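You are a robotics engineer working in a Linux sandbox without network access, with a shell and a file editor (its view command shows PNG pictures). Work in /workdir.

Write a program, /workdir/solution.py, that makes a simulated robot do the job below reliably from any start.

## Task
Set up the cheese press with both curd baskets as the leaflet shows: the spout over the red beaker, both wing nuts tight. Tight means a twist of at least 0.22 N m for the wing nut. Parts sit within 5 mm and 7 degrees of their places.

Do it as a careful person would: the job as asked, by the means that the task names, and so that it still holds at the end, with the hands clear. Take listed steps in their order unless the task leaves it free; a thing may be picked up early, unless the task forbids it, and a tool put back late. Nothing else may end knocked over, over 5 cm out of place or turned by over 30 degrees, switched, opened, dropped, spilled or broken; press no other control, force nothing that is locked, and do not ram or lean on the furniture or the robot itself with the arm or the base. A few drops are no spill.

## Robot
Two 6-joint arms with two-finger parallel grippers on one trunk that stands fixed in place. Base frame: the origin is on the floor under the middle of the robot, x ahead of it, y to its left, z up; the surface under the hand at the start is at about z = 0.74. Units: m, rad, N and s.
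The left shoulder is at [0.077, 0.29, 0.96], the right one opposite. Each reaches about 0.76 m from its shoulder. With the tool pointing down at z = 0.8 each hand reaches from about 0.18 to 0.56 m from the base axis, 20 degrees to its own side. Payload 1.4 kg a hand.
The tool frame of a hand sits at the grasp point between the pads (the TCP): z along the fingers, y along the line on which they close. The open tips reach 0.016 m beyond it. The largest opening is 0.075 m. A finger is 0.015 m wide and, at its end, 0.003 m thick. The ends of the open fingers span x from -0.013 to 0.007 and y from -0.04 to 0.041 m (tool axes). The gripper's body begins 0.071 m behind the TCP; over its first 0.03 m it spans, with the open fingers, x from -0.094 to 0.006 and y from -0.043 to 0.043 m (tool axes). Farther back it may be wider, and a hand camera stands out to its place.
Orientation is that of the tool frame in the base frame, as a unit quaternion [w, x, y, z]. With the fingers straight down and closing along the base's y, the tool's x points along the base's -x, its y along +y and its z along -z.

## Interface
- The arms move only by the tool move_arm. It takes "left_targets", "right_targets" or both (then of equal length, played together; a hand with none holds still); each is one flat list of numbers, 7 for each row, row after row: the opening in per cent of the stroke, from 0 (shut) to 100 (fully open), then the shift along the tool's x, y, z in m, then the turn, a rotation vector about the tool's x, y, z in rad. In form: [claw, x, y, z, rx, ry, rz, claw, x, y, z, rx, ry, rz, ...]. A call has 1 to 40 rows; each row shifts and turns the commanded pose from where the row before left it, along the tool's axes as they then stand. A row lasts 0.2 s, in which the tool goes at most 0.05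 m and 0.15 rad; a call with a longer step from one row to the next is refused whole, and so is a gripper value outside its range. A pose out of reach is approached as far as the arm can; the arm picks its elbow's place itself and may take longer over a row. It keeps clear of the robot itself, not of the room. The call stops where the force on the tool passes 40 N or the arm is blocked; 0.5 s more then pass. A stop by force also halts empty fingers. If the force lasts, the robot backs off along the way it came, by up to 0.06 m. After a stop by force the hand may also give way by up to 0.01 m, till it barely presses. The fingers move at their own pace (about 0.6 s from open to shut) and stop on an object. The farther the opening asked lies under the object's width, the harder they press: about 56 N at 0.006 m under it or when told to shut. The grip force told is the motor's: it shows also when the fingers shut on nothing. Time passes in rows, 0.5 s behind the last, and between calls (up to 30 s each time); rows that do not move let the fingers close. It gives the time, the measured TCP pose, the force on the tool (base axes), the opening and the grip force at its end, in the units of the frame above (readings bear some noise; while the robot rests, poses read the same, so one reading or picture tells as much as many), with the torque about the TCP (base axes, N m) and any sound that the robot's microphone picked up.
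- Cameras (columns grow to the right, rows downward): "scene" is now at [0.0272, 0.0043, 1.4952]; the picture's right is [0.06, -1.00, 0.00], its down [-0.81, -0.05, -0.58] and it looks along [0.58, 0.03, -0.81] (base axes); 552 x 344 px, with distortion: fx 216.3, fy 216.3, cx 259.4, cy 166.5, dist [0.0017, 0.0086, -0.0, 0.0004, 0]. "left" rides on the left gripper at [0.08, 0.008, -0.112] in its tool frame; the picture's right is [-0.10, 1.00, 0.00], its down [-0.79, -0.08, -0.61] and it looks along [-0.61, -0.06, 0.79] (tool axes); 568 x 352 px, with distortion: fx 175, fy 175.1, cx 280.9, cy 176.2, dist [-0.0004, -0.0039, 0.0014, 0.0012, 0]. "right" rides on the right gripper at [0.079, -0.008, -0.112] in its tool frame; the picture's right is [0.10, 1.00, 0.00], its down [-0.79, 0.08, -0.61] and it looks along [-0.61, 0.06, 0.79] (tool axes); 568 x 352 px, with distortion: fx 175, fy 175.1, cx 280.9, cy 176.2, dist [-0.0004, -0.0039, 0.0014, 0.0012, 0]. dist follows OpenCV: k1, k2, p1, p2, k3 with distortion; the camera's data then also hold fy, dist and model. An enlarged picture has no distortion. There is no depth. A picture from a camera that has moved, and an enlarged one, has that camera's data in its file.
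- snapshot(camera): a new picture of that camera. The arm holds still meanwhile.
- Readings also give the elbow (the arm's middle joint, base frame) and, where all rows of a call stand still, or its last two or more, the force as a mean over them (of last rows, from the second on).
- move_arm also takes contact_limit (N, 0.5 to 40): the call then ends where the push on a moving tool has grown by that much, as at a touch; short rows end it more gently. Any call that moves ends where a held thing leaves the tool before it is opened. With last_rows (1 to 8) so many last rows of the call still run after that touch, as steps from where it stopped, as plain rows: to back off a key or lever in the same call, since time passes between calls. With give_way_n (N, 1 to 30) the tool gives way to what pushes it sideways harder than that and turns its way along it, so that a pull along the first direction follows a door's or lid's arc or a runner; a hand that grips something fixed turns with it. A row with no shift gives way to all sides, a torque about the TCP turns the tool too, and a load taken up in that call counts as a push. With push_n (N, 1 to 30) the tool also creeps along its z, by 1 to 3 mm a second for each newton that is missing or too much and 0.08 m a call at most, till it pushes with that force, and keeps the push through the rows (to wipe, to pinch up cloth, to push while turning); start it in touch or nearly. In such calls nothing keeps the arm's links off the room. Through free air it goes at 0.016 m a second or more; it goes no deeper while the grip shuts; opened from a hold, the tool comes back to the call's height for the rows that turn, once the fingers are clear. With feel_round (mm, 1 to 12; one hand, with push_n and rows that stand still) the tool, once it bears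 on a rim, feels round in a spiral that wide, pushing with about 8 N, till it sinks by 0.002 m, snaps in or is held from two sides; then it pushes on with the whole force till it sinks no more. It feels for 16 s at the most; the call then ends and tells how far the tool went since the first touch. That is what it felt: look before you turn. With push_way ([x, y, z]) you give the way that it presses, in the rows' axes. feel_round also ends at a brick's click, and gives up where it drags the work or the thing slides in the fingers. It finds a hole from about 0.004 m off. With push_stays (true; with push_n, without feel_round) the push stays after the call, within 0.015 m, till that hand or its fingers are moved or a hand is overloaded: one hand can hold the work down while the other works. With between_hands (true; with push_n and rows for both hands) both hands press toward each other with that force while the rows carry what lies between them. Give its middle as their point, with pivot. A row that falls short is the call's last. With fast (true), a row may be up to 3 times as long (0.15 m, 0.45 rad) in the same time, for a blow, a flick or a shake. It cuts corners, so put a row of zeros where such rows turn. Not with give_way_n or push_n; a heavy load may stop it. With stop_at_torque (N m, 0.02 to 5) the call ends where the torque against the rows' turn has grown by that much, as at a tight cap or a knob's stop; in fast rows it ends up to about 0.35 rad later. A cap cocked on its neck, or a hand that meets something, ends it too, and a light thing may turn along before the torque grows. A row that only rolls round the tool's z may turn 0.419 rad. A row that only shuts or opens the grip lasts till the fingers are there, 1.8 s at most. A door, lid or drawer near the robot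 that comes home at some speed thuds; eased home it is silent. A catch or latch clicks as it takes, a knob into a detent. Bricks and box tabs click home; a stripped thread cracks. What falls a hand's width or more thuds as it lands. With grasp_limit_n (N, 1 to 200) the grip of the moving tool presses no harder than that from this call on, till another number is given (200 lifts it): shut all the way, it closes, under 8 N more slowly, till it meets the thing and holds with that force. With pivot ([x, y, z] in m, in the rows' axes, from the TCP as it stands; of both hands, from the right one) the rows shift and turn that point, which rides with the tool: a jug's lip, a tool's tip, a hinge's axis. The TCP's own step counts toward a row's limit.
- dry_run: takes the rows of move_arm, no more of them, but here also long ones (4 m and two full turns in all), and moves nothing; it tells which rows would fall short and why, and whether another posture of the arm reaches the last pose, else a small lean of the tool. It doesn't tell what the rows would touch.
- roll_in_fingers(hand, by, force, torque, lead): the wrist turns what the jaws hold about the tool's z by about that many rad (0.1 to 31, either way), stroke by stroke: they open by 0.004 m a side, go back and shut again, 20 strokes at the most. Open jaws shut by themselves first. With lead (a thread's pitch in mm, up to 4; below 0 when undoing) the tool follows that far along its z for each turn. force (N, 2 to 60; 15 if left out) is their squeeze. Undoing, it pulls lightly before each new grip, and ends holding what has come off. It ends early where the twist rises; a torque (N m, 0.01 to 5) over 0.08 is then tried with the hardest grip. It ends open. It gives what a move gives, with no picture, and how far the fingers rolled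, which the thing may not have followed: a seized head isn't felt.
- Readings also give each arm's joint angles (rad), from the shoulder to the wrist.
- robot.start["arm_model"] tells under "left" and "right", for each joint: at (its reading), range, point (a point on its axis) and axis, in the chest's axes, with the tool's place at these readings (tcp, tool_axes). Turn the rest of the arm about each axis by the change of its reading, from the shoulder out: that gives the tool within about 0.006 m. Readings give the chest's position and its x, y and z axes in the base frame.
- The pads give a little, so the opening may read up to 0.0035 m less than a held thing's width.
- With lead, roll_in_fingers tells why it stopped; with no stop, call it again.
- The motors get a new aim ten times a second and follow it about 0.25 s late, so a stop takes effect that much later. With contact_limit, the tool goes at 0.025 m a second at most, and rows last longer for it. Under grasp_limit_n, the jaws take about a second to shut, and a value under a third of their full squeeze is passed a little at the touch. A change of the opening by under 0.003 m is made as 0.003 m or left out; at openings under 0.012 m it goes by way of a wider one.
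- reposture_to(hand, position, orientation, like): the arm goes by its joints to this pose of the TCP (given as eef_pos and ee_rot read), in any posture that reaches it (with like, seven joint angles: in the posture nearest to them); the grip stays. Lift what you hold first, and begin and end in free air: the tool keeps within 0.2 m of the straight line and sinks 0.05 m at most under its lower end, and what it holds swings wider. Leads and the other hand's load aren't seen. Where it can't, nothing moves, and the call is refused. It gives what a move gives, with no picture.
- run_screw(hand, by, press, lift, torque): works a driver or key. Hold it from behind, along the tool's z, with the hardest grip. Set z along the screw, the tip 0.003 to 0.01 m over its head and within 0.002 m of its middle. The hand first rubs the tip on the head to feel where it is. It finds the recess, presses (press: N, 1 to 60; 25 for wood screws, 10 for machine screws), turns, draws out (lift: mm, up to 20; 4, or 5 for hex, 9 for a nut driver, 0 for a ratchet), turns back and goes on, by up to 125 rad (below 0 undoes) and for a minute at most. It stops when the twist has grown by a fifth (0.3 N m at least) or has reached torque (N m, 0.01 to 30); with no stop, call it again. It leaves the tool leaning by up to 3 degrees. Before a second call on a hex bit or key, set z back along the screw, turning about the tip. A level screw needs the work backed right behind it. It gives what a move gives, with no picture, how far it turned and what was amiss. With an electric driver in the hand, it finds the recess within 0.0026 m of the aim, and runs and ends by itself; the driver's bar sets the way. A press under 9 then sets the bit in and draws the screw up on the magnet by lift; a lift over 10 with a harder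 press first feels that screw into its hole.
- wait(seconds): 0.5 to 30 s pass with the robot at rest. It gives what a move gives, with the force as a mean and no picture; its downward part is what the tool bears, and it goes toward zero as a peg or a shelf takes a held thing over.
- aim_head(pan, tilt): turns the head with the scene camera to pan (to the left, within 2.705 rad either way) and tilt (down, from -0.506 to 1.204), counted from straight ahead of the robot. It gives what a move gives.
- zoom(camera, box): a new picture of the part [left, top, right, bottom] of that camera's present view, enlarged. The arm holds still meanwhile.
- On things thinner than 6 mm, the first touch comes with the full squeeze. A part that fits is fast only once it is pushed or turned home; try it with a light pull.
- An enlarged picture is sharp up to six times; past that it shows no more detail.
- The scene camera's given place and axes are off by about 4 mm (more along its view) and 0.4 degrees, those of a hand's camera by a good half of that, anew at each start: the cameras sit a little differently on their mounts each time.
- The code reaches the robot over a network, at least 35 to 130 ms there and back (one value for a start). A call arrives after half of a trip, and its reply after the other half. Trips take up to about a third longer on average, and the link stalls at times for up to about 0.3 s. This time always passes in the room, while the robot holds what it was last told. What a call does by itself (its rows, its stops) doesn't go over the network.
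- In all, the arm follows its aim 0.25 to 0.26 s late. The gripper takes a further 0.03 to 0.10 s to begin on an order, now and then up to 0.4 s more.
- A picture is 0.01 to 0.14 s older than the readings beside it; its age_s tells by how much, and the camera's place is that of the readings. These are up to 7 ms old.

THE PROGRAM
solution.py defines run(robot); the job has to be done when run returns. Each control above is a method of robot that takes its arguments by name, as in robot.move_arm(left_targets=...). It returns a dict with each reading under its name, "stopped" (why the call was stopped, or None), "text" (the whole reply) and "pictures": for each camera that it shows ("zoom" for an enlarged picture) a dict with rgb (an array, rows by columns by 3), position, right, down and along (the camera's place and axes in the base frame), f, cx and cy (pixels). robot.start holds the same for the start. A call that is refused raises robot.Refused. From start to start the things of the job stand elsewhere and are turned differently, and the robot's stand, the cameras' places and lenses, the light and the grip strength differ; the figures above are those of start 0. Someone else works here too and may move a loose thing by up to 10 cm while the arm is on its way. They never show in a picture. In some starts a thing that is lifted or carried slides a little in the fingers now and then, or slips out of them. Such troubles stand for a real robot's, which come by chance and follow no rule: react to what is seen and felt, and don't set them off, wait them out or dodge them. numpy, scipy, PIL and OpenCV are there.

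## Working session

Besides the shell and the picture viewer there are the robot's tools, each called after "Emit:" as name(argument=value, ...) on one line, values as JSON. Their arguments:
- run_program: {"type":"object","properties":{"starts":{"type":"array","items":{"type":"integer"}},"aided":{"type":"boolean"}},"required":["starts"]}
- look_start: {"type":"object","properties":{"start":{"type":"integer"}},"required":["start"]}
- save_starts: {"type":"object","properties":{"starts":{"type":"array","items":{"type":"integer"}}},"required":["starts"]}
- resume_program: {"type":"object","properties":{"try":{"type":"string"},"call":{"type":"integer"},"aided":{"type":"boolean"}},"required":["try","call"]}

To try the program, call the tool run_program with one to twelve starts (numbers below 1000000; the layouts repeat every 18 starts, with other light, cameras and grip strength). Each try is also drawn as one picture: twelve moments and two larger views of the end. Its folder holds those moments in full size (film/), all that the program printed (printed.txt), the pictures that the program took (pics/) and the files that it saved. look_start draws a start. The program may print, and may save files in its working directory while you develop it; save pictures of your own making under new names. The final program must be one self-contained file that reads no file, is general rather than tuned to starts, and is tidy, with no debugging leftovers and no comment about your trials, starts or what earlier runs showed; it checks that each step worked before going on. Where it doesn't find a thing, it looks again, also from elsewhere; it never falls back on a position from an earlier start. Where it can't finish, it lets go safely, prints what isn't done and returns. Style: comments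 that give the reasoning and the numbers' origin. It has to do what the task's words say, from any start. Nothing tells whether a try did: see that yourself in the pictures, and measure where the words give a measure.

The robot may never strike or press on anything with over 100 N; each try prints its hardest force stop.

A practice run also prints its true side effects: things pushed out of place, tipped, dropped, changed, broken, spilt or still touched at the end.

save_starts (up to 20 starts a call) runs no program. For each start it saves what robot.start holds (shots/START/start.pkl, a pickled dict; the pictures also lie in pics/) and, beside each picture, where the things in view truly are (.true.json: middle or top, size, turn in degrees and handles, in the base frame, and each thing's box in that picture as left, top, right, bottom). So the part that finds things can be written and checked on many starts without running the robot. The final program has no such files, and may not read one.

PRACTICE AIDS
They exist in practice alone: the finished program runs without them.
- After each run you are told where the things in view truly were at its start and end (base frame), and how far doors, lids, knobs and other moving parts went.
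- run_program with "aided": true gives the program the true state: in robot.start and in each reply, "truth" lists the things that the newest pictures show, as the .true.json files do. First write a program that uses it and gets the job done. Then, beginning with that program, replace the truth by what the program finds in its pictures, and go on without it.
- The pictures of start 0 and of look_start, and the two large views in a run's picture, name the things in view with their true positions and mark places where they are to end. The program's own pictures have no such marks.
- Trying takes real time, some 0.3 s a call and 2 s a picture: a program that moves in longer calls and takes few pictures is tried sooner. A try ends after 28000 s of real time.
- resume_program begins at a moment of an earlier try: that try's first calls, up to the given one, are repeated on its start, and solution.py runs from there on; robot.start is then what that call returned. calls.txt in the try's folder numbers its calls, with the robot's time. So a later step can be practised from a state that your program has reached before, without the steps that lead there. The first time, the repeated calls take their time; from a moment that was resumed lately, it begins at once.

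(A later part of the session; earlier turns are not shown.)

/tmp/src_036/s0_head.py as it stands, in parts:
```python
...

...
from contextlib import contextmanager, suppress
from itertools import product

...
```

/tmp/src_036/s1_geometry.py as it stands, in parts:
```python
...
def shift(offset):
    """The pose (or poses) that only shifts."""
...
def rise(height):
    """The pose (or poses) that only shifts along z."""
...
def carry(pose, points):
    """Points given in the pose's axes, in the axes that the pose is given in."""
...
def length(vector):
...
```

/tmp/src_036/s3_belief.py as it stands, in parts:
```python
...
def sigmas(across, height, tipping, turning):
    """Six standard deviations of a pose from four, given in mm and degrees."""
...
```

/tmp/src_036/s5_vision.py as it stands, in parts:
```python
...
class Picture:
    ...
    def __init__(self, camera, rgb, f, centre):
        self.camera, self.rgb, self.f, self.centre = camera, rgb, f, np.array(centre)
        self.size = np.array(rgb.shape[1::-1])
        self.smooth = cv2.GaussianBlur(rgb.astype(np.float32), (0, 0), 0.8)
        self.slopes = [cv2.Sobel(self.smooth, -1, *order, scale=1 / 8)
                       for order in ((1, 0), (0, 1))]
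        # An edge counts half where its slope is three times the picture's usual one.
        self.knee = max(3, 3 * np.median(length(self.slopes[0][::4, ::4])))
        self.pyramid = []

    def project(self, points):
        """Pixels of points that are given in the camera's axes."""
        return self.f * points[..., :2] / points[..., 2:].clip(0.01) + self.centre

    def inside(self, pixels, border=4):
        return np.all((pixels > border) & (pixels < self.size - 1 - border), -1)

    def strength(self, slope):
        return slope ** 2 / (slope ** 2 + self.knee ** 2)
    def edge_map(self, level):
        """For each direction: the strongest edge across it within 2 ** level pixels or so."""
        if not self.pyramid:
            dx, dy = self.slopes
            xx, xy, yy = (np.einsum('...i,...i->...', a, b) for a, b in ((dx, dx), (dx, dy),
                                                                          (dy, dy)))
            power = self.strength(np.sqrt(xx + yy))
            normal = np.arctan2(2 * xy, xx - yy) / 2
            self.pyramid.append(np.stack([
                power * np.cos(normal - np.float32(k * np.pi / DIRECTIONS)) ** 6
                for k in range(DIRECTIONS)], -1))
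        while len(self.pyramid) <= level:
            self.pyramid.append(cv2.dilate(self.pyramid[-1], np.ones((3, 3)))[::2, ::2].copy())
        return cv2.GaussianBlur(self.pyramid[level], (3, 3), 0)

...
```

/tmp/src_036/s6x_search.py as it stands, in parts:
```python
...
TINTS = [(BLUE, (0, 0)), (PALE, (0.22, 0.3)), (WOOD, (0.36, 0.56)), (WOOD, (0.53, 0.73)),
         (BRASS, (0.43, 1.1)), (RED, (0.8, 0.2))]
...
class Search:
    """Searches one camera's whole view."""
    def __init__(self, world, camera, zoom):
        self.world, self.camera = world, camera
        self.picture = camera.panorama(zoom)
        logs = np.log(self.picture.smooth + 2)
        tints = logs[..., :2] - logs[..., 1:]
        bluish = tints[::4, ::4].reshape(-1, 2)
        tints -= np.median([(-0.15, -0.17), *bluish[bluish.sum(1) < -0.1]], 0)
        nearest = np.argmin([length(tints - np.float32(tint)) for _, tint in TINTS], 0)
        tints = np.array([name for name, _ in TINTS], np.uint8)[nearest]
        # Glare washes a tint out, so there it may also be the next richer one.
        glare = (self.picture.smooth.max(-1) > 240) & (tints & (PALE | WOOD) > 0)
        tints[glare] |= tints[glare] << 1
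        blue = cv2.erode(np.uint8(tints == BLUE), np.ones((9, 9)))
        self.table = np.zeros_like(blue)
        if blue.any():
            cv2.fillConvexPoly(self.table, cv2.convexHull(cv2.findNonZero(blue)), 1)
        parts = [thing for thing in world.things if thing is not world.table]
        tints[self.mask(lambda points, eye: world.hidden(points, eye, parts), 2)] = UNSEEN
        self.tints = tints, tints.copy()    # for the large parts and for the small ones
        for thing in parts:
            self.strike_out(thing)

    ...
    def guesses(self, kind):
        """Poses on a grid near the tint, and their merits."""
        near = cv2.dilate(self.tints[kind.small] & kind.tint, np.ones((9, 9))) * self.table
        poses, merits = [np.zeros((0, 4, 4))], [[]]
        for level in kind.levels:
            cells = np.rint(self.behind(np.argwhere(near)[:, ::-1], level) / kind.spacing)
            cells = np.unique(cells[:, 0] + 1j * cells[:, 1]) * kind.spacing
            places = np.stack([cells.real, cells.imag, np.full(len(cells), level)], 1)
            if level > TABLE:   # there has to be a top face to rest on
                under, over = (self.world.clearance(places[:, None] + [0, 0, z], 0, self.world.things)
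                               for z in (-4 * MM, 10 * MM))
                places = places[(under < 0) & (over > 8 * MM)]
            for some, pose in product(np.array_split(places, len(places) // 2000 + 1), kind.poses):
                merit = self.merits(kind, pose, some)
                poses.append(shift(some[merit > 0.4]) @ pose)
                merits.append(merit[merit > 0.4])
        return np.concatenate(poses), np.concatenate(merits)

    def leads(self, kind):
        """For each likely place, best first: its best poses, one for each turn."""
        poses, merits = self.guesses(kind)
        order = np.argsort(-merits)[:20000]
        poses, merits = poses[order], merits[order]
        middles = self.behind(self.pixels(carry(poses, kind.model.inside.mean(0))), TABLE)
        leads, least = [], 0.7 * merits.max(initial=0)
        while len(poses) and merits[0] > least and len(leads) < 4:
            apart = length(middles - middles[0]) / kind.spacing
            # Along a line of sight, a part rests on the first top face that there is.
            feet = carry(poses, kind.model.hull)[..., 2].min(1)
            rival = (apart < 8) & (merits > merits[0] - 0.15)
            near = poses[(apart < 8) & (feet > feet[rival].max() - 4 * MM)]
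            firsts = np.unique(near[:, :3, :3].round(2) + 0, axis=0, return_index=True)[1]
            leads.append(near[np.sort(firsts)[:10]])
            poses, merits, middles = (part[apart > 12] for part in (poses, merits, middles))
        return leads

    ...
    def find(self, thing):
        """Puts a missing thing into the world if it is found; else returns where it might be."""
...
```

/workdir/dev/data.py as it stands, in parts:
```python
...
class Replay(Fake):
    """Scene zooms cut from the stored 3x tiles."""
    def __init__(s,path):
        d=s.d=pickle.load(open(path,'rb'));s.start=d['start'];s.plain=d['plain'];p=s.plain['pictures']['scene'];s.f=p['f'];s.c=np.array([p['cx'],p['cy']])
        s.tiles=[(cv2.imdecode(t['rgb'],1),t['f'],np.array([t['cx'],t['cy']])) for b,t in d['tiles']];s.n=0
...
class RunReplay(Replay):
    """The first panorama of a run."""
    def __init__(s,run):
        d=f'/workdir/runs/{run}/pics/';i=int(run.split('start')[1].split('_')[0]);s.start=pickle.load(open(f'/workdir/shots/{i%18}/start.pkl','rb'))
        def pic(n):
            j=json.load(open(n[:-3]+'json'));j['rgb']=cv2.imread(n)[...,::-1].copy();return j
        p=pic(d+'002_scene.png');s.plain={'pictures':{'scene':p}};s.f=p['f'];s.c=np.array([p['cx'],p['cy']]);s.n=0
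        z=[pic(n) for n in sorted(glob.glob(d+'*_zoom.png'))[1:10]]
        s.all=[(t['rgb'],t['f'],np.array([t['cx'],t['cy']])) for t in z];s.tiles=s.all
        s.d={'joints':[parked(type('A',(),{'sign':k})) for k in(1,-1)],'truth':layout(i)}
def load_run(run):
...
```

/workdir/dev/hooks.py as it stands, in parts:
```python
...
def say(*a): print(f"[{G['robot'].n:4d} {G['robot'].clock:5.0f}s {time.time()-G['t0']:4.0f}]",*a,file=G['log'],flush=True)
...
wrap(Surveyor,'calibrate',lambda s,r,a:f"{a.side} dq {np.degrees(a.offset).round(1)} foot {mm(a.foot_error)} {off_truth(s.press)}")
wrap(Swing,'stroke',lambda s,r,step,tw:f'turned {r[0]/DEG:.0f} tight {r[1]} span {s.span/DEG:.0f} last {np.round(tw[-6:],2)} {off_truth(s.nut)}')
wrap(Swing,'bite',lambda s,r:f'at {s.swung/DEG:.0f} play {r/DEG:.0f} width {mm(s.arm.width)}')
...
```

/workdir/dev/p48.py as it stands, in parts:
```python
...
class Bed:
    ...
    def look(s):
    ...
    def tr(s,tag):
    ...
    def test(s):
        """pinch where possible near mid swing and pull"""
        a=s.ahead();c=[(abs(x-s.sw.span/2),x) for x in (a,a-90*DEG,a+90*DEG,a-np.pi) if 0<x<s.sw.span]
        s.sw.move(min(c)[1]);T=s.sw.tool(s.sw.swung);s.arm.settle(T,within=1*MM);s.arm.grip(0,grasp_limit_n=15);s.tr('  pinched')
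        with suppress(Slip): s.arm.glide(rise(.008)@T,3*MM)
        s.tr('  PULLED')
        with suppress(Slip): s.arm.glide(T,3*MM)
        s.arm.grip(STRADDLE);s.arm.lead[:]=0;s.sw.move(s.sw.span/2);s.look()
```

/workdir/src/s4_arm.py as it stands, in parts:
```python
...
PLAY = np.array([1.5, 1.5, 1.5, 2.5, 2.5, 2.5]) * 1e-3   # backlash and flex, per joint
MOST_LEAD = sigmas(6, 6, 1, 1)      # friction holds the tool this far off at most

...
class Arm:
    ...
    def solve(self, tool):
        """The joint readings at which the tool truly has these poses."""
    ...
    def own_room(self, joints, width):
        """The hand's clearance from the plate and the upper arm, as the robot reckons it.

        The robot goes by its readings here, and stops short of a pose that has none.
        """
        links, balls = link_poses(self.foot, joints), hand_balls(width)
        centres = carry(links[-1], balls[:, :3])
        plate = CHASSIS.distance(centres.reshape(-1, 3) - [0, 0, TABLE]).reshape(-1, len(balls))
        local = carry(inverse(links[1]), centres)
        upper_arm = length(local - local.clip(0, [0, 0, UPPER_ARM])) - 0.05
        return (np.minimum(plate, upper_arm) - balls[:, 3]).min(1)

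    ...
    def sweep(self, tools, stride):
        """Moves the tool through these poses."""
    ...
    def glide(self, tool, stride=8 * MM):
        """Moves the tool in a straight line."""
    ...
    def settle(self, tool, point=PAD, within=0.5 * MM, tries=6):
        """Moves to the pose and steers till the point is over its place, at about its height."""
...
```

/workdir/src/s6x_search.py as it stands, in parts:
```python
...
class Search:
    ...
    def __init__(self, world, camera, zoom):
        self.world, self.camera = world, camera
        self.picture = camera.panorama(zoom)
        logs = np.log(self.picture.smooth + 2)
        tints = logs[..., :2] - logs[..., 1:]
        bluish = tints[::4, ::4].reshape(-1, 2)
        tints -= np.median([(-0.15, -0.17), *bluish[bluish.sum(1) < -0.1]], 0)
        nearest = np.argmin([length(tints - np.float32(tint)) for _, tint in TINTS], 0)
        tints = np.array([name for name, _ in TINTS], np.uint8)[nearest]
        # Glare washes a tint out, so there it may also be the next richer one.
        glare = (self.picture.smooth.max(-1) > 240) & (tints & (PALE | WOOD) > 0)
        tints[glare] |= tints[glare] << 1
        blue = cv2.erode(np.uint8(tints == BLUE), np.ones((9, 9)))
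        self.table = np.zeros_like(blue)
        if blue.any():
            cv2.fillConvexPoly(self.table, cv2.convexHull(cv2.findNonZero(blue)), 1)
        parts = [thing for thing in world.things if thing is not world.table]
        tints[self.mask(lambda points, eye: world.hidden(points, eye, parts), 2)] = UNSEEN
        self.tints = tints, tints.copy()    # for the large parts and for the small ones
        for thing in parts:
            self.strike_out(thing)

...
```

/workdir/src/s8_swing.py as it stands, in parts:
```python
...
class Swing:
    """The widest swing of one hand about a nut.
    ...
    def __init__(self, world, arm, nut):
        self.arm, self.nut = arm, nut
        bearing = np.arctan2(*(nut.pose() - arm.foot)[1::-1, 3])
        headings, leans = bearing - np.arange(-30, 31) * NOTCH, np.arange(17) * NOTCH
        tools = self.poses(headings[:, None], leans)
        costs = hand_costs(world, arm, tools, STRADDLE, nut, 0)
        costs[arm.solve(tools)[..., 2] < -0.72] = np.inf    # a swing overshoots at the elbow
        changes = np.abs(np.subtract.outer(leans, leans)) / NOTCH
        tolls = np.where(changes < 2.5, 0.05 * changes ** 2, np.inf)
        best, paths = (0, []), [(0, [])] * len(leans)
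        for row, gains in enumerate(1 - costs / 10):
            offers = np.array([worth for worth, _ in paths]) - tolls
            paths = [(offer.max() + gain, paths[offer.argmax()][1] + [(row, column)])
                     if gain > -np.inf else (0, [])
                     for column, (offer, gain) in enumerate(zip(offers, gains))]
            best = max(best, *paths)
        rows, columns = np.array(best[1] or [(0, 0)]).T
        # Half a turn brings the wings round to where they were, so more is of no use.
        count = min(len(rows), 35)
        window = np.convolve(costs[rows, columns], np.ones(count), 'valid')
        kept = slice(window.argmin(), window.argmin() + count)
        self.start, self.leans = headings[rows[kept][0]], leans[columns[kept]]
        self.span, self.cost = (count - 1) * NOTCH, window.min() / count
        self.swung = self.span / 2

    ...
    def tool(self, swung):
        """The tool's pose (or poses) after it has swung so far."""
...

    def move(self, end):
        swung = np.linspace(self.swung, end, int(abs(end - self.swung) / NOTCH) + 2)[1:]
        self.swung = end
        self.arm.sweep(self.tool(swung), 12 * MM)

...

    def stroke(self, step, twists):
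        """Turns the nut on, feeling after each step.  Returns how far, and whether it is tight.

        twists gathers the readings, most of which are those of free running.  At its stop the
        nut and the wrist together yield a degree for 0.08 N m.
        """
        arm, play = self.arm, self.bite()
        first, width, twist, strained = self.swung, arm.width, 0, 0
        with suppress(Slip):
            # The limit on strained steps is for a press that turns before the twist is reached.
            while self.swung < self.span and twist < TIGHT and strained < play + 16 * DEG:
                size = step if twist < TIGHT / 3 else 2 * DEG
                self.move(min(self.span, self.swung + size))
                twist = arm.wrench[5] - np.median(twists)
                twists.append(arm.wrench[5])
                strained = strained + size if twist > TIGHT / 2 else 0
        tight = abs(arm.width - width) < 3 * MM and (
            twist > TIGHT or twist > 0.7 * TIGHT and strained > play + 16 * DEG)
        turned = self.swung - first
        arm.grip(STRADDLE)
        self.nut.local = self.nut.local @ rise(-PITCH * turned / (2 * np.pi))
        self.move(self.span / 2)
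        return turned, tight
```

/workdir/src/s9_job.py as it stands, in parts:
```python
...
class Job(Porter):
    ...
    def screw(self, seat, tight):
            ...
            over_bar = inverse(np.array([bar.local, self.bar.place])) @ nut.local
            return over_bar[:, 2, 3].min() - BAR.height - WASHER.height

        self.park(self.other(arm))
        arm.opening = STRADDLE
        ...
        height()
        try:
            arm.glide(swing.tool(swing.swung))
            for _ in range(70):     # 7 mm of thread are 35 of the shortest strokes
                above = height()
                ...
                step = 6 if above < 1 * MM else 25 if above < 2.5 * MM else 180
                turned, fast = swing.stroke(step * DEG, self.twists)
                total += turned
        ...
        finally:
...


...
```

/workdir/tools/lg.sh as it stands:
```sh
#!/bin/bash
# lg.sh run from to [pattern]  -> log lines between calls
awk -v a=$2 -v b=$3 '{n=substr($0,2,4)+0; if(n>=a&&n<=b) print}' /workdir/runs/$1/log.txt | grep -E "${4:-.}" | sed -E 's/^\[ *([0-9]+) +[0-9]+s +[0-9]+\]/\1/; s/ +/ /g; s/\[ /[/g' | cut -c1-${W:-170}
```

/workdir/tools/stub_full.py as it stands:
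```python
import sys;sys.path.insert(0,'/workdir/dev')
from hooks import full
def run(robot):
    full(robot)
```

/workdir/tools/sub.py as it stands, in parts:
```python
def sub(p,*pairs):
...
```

```bash
cd /workdir && W=200 tools/lg.sh 036_start48 822 1100 'fit left wing|TROUBLE|>> |find|look_in|== moved|grip|lower' | awk 'NR<=60' | cut -c1-150
```

```text
826 fit left wing nut n=182 sc=0.43 d=[0.6 -2.9 10.5] [-3.8 3.3 13.8] chi=3.4 sig=[2.2 2.2 4. ]
826 fit left wing nut n=180 sc=0.53 d=[4.1 -5.3 9. ] [-6.9 -0. -10.2] chi=4.1 sig=[2.2 2.2 4. ]
826 fit left wing nut n=207 sc=0.33 d=[0. 0.4 0.3] [0.5 -0.1 1.7] chi=0.3 sig=[2.2 2.2 4. ]
826 fit left wing nut n=225 sc=0.40 d=[0.4 2. 10.9] [-0.6 -0.6 -5.9] chi=3.0 sig=[2.2 2.2 4. ]
826 fit left wing nut n=225 sc=0.42 d=[-0.4 3.3 1.2] [-2.5 9.4 -2.1] chi=3.2 sig=[2.2 2.2 4. ]
826 fit left wing nut n=205 sc=0.39 d=[-0.9 2.5 1.1] [1. -0.5 -16.4] chi=2.1 sig=[2.2 2.2 4. ]
826 fit left wing nut n=180 sc=0.56 d=[4.8 -4.9 8.7] [-4.7 -1.1 -8.9] chi=4.0 sig=[2.2 2.2 4. ]
826 look_in wing nut True | est-true [7.2 -17.4 15.7] true [0.559, 0.126, 0.954] tilt 11 yaw 72.0
826 >> survey 
826 >> screw wing nut False
826 >> fill wing nut
826 >> move wing nut [0.566 0.108 0.958] left pinch 0 cost 4.3 lean 55 to press [0.562 0.112 0.95 ]
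831 fit left wing nut n=234 sc=0.30 d=[-3.9 -2.1 3.4] [-0.3 0.5 -0.3] chi=3.9 sig=[1.3 1. 1.2]
831 !! TROUBLE the wing nut is not where it was @ pick_up:227 < move:211
831 >> recover 
831 >> clear_hands 
832 grip left 58.0 -> 58.0 0.0N
837 >> lose wing nut
842 fit left wing nut n=126 sc=0.31 d=[0.6 1.6 -0.7] [-2.1 -0.9 -17.1] chi=2.1 sig=[2.2 2.2 4. ]
842 fit left wing nut n=178 sc=0.32 d=[2.2 6.2 -1.5] [0.6 -1.7 -10.3] chi=3.4 sig=[2.2 2.2 4. ]
842 fit left wing nut n=184 sc=0.32 d=[1.7 7.3 -3.4] [0.1 0.1 -4.1] chi=3.8 sig=[2.2 2.2 4. ]
842 fit left wing nut n=192 sc=0.32 d=[-4.1 -1.3 -6.5] [-6.1 2.6 -9. ] chi=3.0 sig=[2.2 2.2 4. ]
842 fit left wing nut n=153 sc=0.34 d=[-1. -1.2 -0.1] [-10.4 -0.7 -3.6] chi=2.7 sig=[2.2 2.2 4. ]
842 fit left wing nut n=131 sc=0.30 d=[-4.2 -0.4 -5.5] [2. 0.3 -5.8] chi=2.6 sig=[2.2 2.2 4. ]
842 fit left wing nut n=153 sc=0.30 d=[-2.2 -1.3 -3.2] [-6.8 1.9 -11.3] chi=2.4 sig=[2.2 2.2 4. ]
842 >> lose wing nut
842 look_in wing nut False | est-true [2.7 -13.6 7. ] true [0.559, 0.126, 0.954] tilt 11 yaw 72.0
842 >> survey 
856 find scene wing nut MISSING [[0.365, -0.218, 0.756], [0.441, -0.225, 0.761], [0.425, 0.198, 0.77], [0.331, -0.215, 0.756]]
856 >> peek wing nut
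864 find left wing nut MISSING [[0.378, -0.23, 0.748], [0.298, -0.226, 0.748]]
873 find left wing nut MISSING [[0.38, 0.205, 0.775], [0.368, 0.136, 0.775], [0.388, 0.214, 0.775], [0.358, 0.119, 0.762]]
883 find right wing nut MISSING []
890 find left wing nut MISSING [[0.378, 0.202, 0.77]]
896 find right wing nut MISSING []
905 find left wing nut MISSING [[0.528, 0.042, 0.77]]
931 find right wing nut MISSING []
937 find left wing nut MISSING []
945 find right wing nut MISSING [[0.579, 0.17, 0.762], [0.553, 0.009, 0.77]]
954 find left wing nut MISSING [[0.402, 0.047, 0.775]]
954 !! TROUBLE a wing nut is not found @ peek:97
954 >> recover 
954 >> clear_hands 
958 >> survey 
971 find scene wing nut MISSING [[0.441, -0.225, 0.761], [0.365, -0.218, 0.756], [0.329, -0.215, 0.756], [0.419, 0.194, 0.775]]
971 >> peek wing nut
976 find right wing nut MISSING []
982 find left wing nut MISSING []
990 find right wing nut MISSING [[0.535, 0.011, 0.775], [0.377, -0.215, 0.761]]
996 find left wing nut MISSING []
1004 find right wing nut MISSING []
1024 find right wing nut MISSING []
1034 find left wing nut MISSING [[0.509, -0.318, 0.748], [0.551, -0.272, 0.753], [0.549, -0.309, 0.753], [0.456, -0.306, 0.753]]
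1041 find left wing nut MISSING []
1048 find right wing nut MISSING [[0.382, -0.204, 0.756]]
1056 find left wing nut MISSING []
1056 !! TROUBLE a wing nut is not found @ peek:97
1056 >> recover 
1056 >> clear_hands 
1061 >> survey 
```

```bash
cd /workdir && cat > /tmp/e3.py <<'E'
import sys;sys.path.insert(0,'/workdir/tools')
from sub import *
sub('s8_swing.py',('''        # Half a turn brings the wings round to where they were, so more is of no use.
        count = min(len(rows), 35)
''','''        # From 100 degrees on, two strokes make half a turn, so only the best 110 are used.
        count = min(len(rows), 23)
'''),('''    def move(self, end):
''','''    def move(self, end, sink=0):
'''),('self.arm.sweep(self.tool(swung), 12 * MM)','self.arm.sweep(rise(-sink) @ self.tool(swung), 12 * MM)'),
('''    def stroke(self, step, twists):
        """Turns the nut on, feeling after each step.  Returns how far, and whether it is tight.

''','''    def stroke(self, step, sink, twists):
        """Turns the nut on, feeling after each step.  Returns how far, and whether it is tight.

        The hand aims lower by sink, to keep a nut down till its thread has taken.
'''),('''        with suppress(Slip):
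            # The limit''','''        with suppress(Slip):
            if sink:
                self.move(first, sink)
            # The limit'''),('self.move(min(self.span, self.swung + size))','self.move(min(self.span, self.swung + size), sink)'))
sub('s9_job.py',('''            arm.glide(swing.tool(swing.swung))
            for''','''            arm.settle(swing.tool(swing.swung), within=1.5 * MM)
            for'''),('swing.stroke(step * DEG, self.twists)','swing.stroke(step * DEG, 5 * MM * (above > 5 * MM), self.twists)'))
sub('s4_arm.py',('MOST_LEAD = sigmas(6, 6, 1, 1) ','MOST_LEAD = sigmas(8, 6, 1, 1) '))
sub('dev/hooks.py',('lambda s,r,step,tw:','lambda s,r,step,sink,tw:'))
E
python /tmp/e3.py; cat > solution.py <<'E'
import sys;sys.path.insert(0,'/workdir/dev')
from p48 import *
def run(robot):
    b=Bed(robot);sw,arm=b.sw,b.arm
    arm.settle(sw.tool(sw.swung),within=1.5*MM);b.look()
    say('leans',sw.leans/DEG,'joints',arm.solve(sw.tool(np.r_[0,sw.span])).round(2).tolist())
    _move=Swing.move
    def move(s,end,sink=0):
        _move(s,end,sink);b.tr(f'moved {end/DEG:.0f} sink {sink}')
    Swing.move=move
    sw.stroke(20*DEG,5*MM,[.12]);Swing.move=_move;b.look();b.test()
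E
```

```text
(no output)
```

Emit:
resume_program(try="036_start48", call=797, aided=true)

```text
start 48: the program ran to its end; ended at 857 s after 49 calls; force stops 0; side effects: none; picture: runs/040_start48/film.png
truly, at the start (base frame, m): press base middle [0.469, 0.103, 0.851], turned -9.0 degrees; whey beaker middle [0.266, 0.124, 0.756], turned 55.0 degrees; spouted tray middle [0.323, -0.116, 0.749], turned -92.0 degrees; drip plate middle [0.541, -0.119, 0.752], turned -90.0 degrees; curd basket middle [0.355, 0.326, 0.766], turned 96.0 degrees; wooden follower middle [0.291, 0.499, 0.756], turned -62.0 degrees; curd basket middle [0.483, 0.357, 0.766], turned -107.0 degrees; wooden follower middle [0.46, 0.566, 0.756], turned 50.0 degrees; press bar middle [0.425, -0.275, 0.749], turned -1.0 degrees; steel washer middle [0.42, -0.218, 0.757], turned -90.0 degrees; steel washer middle [0.467, -0.218, 0.757], turned -90.0 degrees; wing nut middle [0.481, -0.404, 0.748], turned -131.0 degrees; wing nut middle [0.288, -0.351, 0.748], turned 44.0 degrees; parts board middle [0.395, -0.218, 0.748], turned -90.0 degrees
truly, at the end (base frame, m): press base middle [0.47, 0.102, 0.851], turned -10.0 degrees; whey beaker middle [0.46, 0.045, 0.779], turned 6.0 degrees; spouted tray middle [0.472, 0.116, 0.807], turned -15.0 degrees; drip plate middle [0.474, 0.126, 0.867], turned -89.0 degrees; curd basket middle [0.474, 0.126, 0.828], turned 111.0 degrees; curd basket middle [0.475, 0.125, 0.892], turned -134.0 degrees; wooden follower middle [0.474, 0.125, 0.91], turned 0.0 degrees; press bar middle [0.475, 0.127, 0.935], turned -9.0 degrees; steel washer middle [0.56, 0.112, 0.945], turned -21.0 degrees; steel washer middle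 [0.387, 0.141, 0.945], turned -128.0 degrees; wing nut middle [0.481, -0.404, 0.748], turned -131.0 degrees; wing nut middle [0.561, 0.111, 0.964], turned 109.0 degrees; leaflet middle [0.786, 0.037, 0.873], turned -78.0 degrees; parts board middle [0.394, -0.218, 0.748], turned -90.0 degrees
```

```bash
cd /workdir && W=250 tools/lg.sh 040_start48 797 999 'STOPPED|TRUTH|free|settle|look|leans|bite'
```

```text
801 look 0.87 foot 212.5 ahead 90
803 look 0.84 foot 212.5 ahead 90
807 settle left miss [-0.5 -0.1 2.5] 0.08
808 look 0.87 foot 212.7 ahead 90
808 leans [60. 55. 50. 45. 40. 35. 35. 35. 35. 35. 35. 35. 35. 35. 35. 35. 35. 35. 35. 40. 45. 50. 55.] joints [[-0.61, 0.62, -0.31, -0.93, 0.98, 0.99], [-0.18, 0.63, -0.37, -0.85, -0.8, -0.83]]
810 moved 0 sink 0 TRUTH [([0.561, 0.112, 0.964], 0, -145.0)] miss [1.8 2. -4.5] Mz -0.13 w 57.6
817 settle left miss [0.7 -1.3 2.3] 0.24
818 bite at 0 play 24 width 15.8
820 moved 0 sink 0.005 TRUTH [([0.561, 0.112, 0.964], 1, -144.0)] miss [-0.7 -0.3 -0.6] Mz 0.04 w 15.8
822 moved 20 sink 0.005 TRUTH [([0.563, 0.112, 0.968], 17, -163.0)] miss [-5.7 0.2 -2. ] Mz 0.07 w 15.8
824 moved 40 sink 0.005 TRUTH [([0.563, 0.111, 0.968], 17, 178.0)] miss [-7.4 0.9 -2.4] Mz 0.1 w 15.8
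826 moved 60 sink 0.005 TRUTH [([0.563, 0.11, 0.968], 16, 158.0)] miss [-6.1 4.1 -2. ] Mz 0.06 w 15.8
828 moved 80 sink 0.005 TRUTH [([0.562, 0.109, 0.968], 16, 138.0)] miss [-5.1 4.5 -2.5] Mz 0.14 w 15.8
830 moved 100 sink 0.005 TRUTH [([0.561, 0.111, 0.966], 7, 118.0)] miss [-3.1 3.3 -1.1] Mz 0.1 w 15.8
832 moved 110 sink 0.005 TRUTH [([0.561, 0.111, 0.964], 0, 110.0)] miss [-1.4 0.8 0.4] Mz 0.1 w 15.8
835 moved 55 sink 0 TRUTH [([0.561, 0.111, 0.964], 0, 110.0)] miss [-0.1 -1.8 1.1] Mz -0.09 w 57.6
836 look 0.83 foot 212.7 ahead 15
838 settle left miss [-0.4 -0.8 0.7] 0.77
840 pinched TRUTH [([0.561, 0.111, 0.964], 0, 109.0)] miss [-1. 0.3 -0.2] Mz -0.05 w 43.3
842 PULLED TRUTH [([0.561, 0.111, 0.964], 0, 110.0)] miss [-0.8 0.2 -0.6] Mz -0.03 w 43.3
846 look 0.87 foot 212.7 ahead 15
```

```bash
cd /workdir && grep -h "END cpu" runs/036_*/log.txt; free -m; cat /sys/fs/cgroup/memory.max 2>/dev/null; ps aux --sort=-rss | head -5 | cut -c1-150
```

```text
[ 729   705s  899] END cpu 90 MB 451
[ 565   611s  756] END cpu 80 MB 417
[1225  1330s 1735] END cpu 95 MB 555
[ 585   634s  831] END cpu 120 MB 541
[ 556   522s  691] END cpu 57 MB 377
[1162  1298s 1548] END cpu 192 MB 622
[1438  1587s 2858] END cpu 125 MB 495
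[ 941  1034s 1448] END cpu 115 MB 542
               total        used        free      shared  buff/cache   available
Mem:            3984         356        3531          13         344        3627
Swap:              0           0           0
USER       PID %CPU %MEM    VSZ   RSS TTY      STAT START   TIME COMMAND
root         1  0.4  0.3  67548 14560 ?        S<Ll 00:24   2:46 /process_api --firecracker-init --addr 0.0.0.0:2024 --max-ws-buffer-size 32768 --bloc
agent      639  0.0  0.1   7112  4188 ?        R    11:04   0:00 ps aux --sort=-rss
agent      446  0.0  0.0   6104  3620 ?        Ss   00:24   0:00 bash /dev/fd/3
```

```bash
cd /workdir/dev && cat > t33.py <<'E'
from data import *
import tracemalloc,functools
def watch(cls,name):
    f=getattr(cls,name)
    def g(s,*a,**k):
        tracemalloc.reset_peak();r=f(s,*a,**k);c,p=tracemalloc.get_traced_memory()
        if p>120e6: print(name,[getattr(getattr(x,'model',0),'name','') for x in a[:1]],c>>20,p>>20)
        return r
    setattr(cls,name,g)
r,w=load_run('035_start4')
for n in('__init__','guesses','trial','strike_out'): watch(Search,n)
tracemalloc.start()
s=Search(w,w.scene,3)
for th in list(w.missing): s.find(th)
import resource;print(resource.getrusage(0).ru_maxrss//1024)
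E
python t33.py 2>&1 | uniq | head -30
```

```text
__init__ [''] 68 227
trial ['press'] 113 125
trial ['press'] 113 127
trial ['press'] 113 126
trial ['press'] 113 127
trial ['press'] 113 126
trial ['press'] 128 141
trial ['press'] 128 140
trial ['press'] 128 141
trial ['press'] 128 140
trial ['press'] 128 142
trial ['press'] 128 140
strike_out ['press'] 128 134
guesses ['leaflet'] 93 139
trial ['leaflet'] 113 127
trial ['leaflet'] 113 124
trial ['leaflet'] 113 125
trial ['leaflet'] 113 124
trial ['leaflet'] 113 127
trial ['leaflet'] 113 125
trial ['leaflet'] 113 127
trial ['leaflet'] 113 126
trial ['leaflet'] 113 125
trial ['leaflet'] 128 139
trial ['leaflet'] 128 141
trial ['leaflet'] 128 142
trial ['leaflet'] 128 141
trial ['leaflet'] 128 142
trial ['leaflet'] 128 141
trial ['leaflet'] 128 139
```

```bash
cd /workdir && cat > /tmp/e4.py <<'E'
import sys;sys.path.insert(0,'/workdir/tools')
from sub import *
sub('s6x_search.py',('''        nearest = np.argmin([length(tints - np.float32(tint)) for _, tint in TINTS], 0)
        tints = np.array([name for name, _ in TINTS], np.uint8)[nearest]
''','''        names, palette = zip(*TINTS)
        tints = np.array([np.uint8(names)[length(row[:, None] - palette).argmin(1)] for row in tints])
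'''),('''        """Poses on a grid near the tint, and their merits."""''','''        """Poses on a grid near the tint and their merits, best first."""'''),
('''        poses, merits = [np.zeros((0, 4, 4))], [[]]
''','''        rows = [np.zeros((0, 5))]   # the merit, the turn's number and the place
'''),('''            for some, pose in product(np.array_split(places, len(places) // 2000 + 1), kind.poses):
                merit = self.merits(kind, pose, some)
                poses.append(shift(some[merit > 0.4]) @ pose)
                merits.append(merit[merit > 0.4])
        return np.concatenate(poses), np.concatenate(merits)
''','''            for some in np.array_split(places, len(places) // 2000 + 1):
                for number, pose in enumerate(kind.poses):
                    merits = self.merits(kind, pose, some)
                    rows.append(np.c_[merits, [number] * len(some), some][merits > 0.4])
        rows = np.concatenate(rows)
        rows = rows[np.argsort(-rows[:, 0])[:20000]]
        return shift(rows[:, 2:]) @ kind.poses[rows[:, 1].astype(int)], rows[:, 0]
'''),('''        order = np.argsort(-merits)[:20000]
        poses, merits = poses[order], merits[order]
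''',''))
sub('s5_vision.py',('''        self.slopes = [cv2.Sobel(self.smooth, -1, *order, scale=1 / 8)
                       for order in ((1, 0), (0, 1))]
        # An edge counts half where its slope is three times the picture's usual one.
        self.knee = max(3, 3 * np.median(length(self.slopes[0][::4, ::4])))
        self.pyramid = []
''','''        self.pyramid = []

    def slope(self, *order):
        return cv2.Sobel(self.smooth, -1, *order, scale=1 / 8)

    @cached_property
    def knee(self):
        """An edge counts half where its slope is three times the picture's usual one."""
        return max(3, 3 * np.median(length(self.slope(1, 0)[::4, ::4])))
'''),('dx, dy = self.slopes','dx, dy = self.slope(1, 0), self.slope(0, 1)'))
sub('s0_head.py',('from itertools','from functools import cached_property\nfrom itertools'))
E
python /tmp/e4.py; grep -n "slopes" src/*.py dev/hooks.py dev/data.py; cd dev; python t33.py 2>&1 | uniq | tail -5;  cd ..; tools/both.sh dev/t17.py "0 2" "5 7"
```

```text
467
0 pre175p/135 lea145p/- bas180p/128 bas171p/128 tra158/134!MISS2 dri144p/174pE193/0 bar190p/-[141, 137] fol174p/76 fol169p/74 par146p/132p bea122/-!MISS1 was189p/- was179p/- win151p/131(14s) win-/105!MISS4(13s) 40s 258
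4 pre178p/129p(5s) lea158p/-(7s) bas182p/131 bas182p/132 tra173p/131(9s) dri152p/- bar177p/147p[130, 165, 141, 133, 107, 109, 31, 36] fol177p/84 fol175p/85 par169p/135 bea176p/89 was176p/92 was174p/93 win151p/135p(4s) win147p/133p 48s 485
11 pre179p/139 lea155p/- bas166p/130 bas154p/131 tra173p/133 dri152p/- bar190p/102[131, 123, 135, 173] fol170p/88 fol169p/91 par173p/137p bea177p/- was176p/- was161p/- win148p/133(19s) win147p/134(19s) 52s 291
14 pre170p/125p lea165p/- bas183p/120 bas181p/130 tra177p/134 dri165p/- bar192p/108[128, 133, 121, 168] fol176p/87 fol176p/88 par164p/150p bea176p/- was191p/- was185p/- win150p/137p(13s) win150p/136p(13s) 39s 299
```

```bash
cd /workdir/dev && cat > t33.py <<'E'
from data import *
import resource
P=lambda:resource.getrusage(0).ru_maxrss//1024
def watch(cls,name):
    f=getattr(cls,name)
    def g(s,*a,**k):
        p=P();r=f(s,*a,**k)
        if P()>p+15: print(cls.__name__,name,[getattr(getattr(x,'model',0),'name','') for x in a[:1]],p,P())
        return r
    setattr(cls,name,g)
r,w=load_run('035_start4');print(P())
for n in('__init__','guesses','trial','strike_out','leads','merits'): watch(Search,n)
watch(World,'clearance');watch(Camera,'panorama')
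s=Search(w,w.scene,3)
for th in list(w.missing): s.find(th)
E
python t33.py 2>&1 | uniq | head -30
```

```text
99
Camera panorama [''] 99 152
Search __init__ [''] 99 166
Search leads ['press'] 166 467
```

```bash
cd /workdir && cat > /tmp/e5.py <<'E'
import sys;sys.path.insert(0,'/workdir/tools')
from sub import *
sub('s6x_search.py',('''        """Poses on a grid near the tint and their merits, best first."""''','''        """Poses on a grid near the tint, best first, with their merits and their levels."""'''),
('astype(int)], rows[:, 0]\n','astype(int)], rows[:, 0], rows[:, 4]\n'),
('poses, merits = self.guesses(kind)','poses, merits, feet = self.guesses(kind)'),
('''            feet = carry(poses, kind.model.hull)[..., 2].min(1)
''',''),
('''            poses, merits, middles = (part[apart > 12] for part in (poses, merits, middles))
''','''            poses, merits, feet, middles = (part[apart > 12]
                                            for part in (poses, merits, feet, middles))
'''))
E
python /tmp/e5.py; tools/both.sh dev/t17.py "2 3" "5 7"; tools/both.sh dev/plan_test.py "0 3" "9 17" | tail -5 | cut -c1-200; cp tools/stub_full.py solution.py
```

```text
4 pre178p/142 lea159p/-(5s) bas182p/130 bas182p/131 tra173p/132(7s) dri151p/- bar177p/108[142, 132, 130, 165, 75, 92, 86, 86] fol176p/84 fol175p/84 par168p/142p bea176p/72 was176p/94 was175p/93 win151p/134p(4s) win146p/134p 42s 239
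6 pre178p/130p lea163p/- bas168p/123 bas162p/123 tra161p/130 dri148p/- bar169p/99[138, 137, 128, 166] fol176p/94 fol172p/93 par172p/144p bea178p/- was173p/95 was168p/95 win144p/142p(13s) win-/106!MISS4(15s) 40s 239
11 pre179p/139 lea155p/- bas166p/130 bas154p/131 tra173p/133 dri152p/- bar190p/102[131, 123, 135, 173] fol170p/88 fol169p/91 par173p/137p bea177p/- was176p/- was161p/- win148p/133(15s) win147p/134(16s) 41s 197
14 pre170p/125p lea165p/- bas183p/120 bas181p/130 tra177p/134 dri165p/- bar192p/108[128, 133, 121, 168] fol176p/87 fol176p/88 par164p/150p bea176p/- was191p/- was185p/- win150p/137p(14s) win150p/136p(14s) 38s 216
0 win:r0/3.9/>-55 win:r0/4.5/>75 sw l110 sw l110 6s
3 bar:r0/0.4/>10+l1/2.0/>35 was:l0/3.4/>50 win:r0/3.1/>-50 win:r0/0.5/>-0+l0/2.1/>-45 sw l110 sw l110 9s
9 win:r0/4.1/>85 sw l110 sw l110 7s
17 win:r1/2.4/>-20+l0/2.2/>-55 sw l110 sw l110 9s
```

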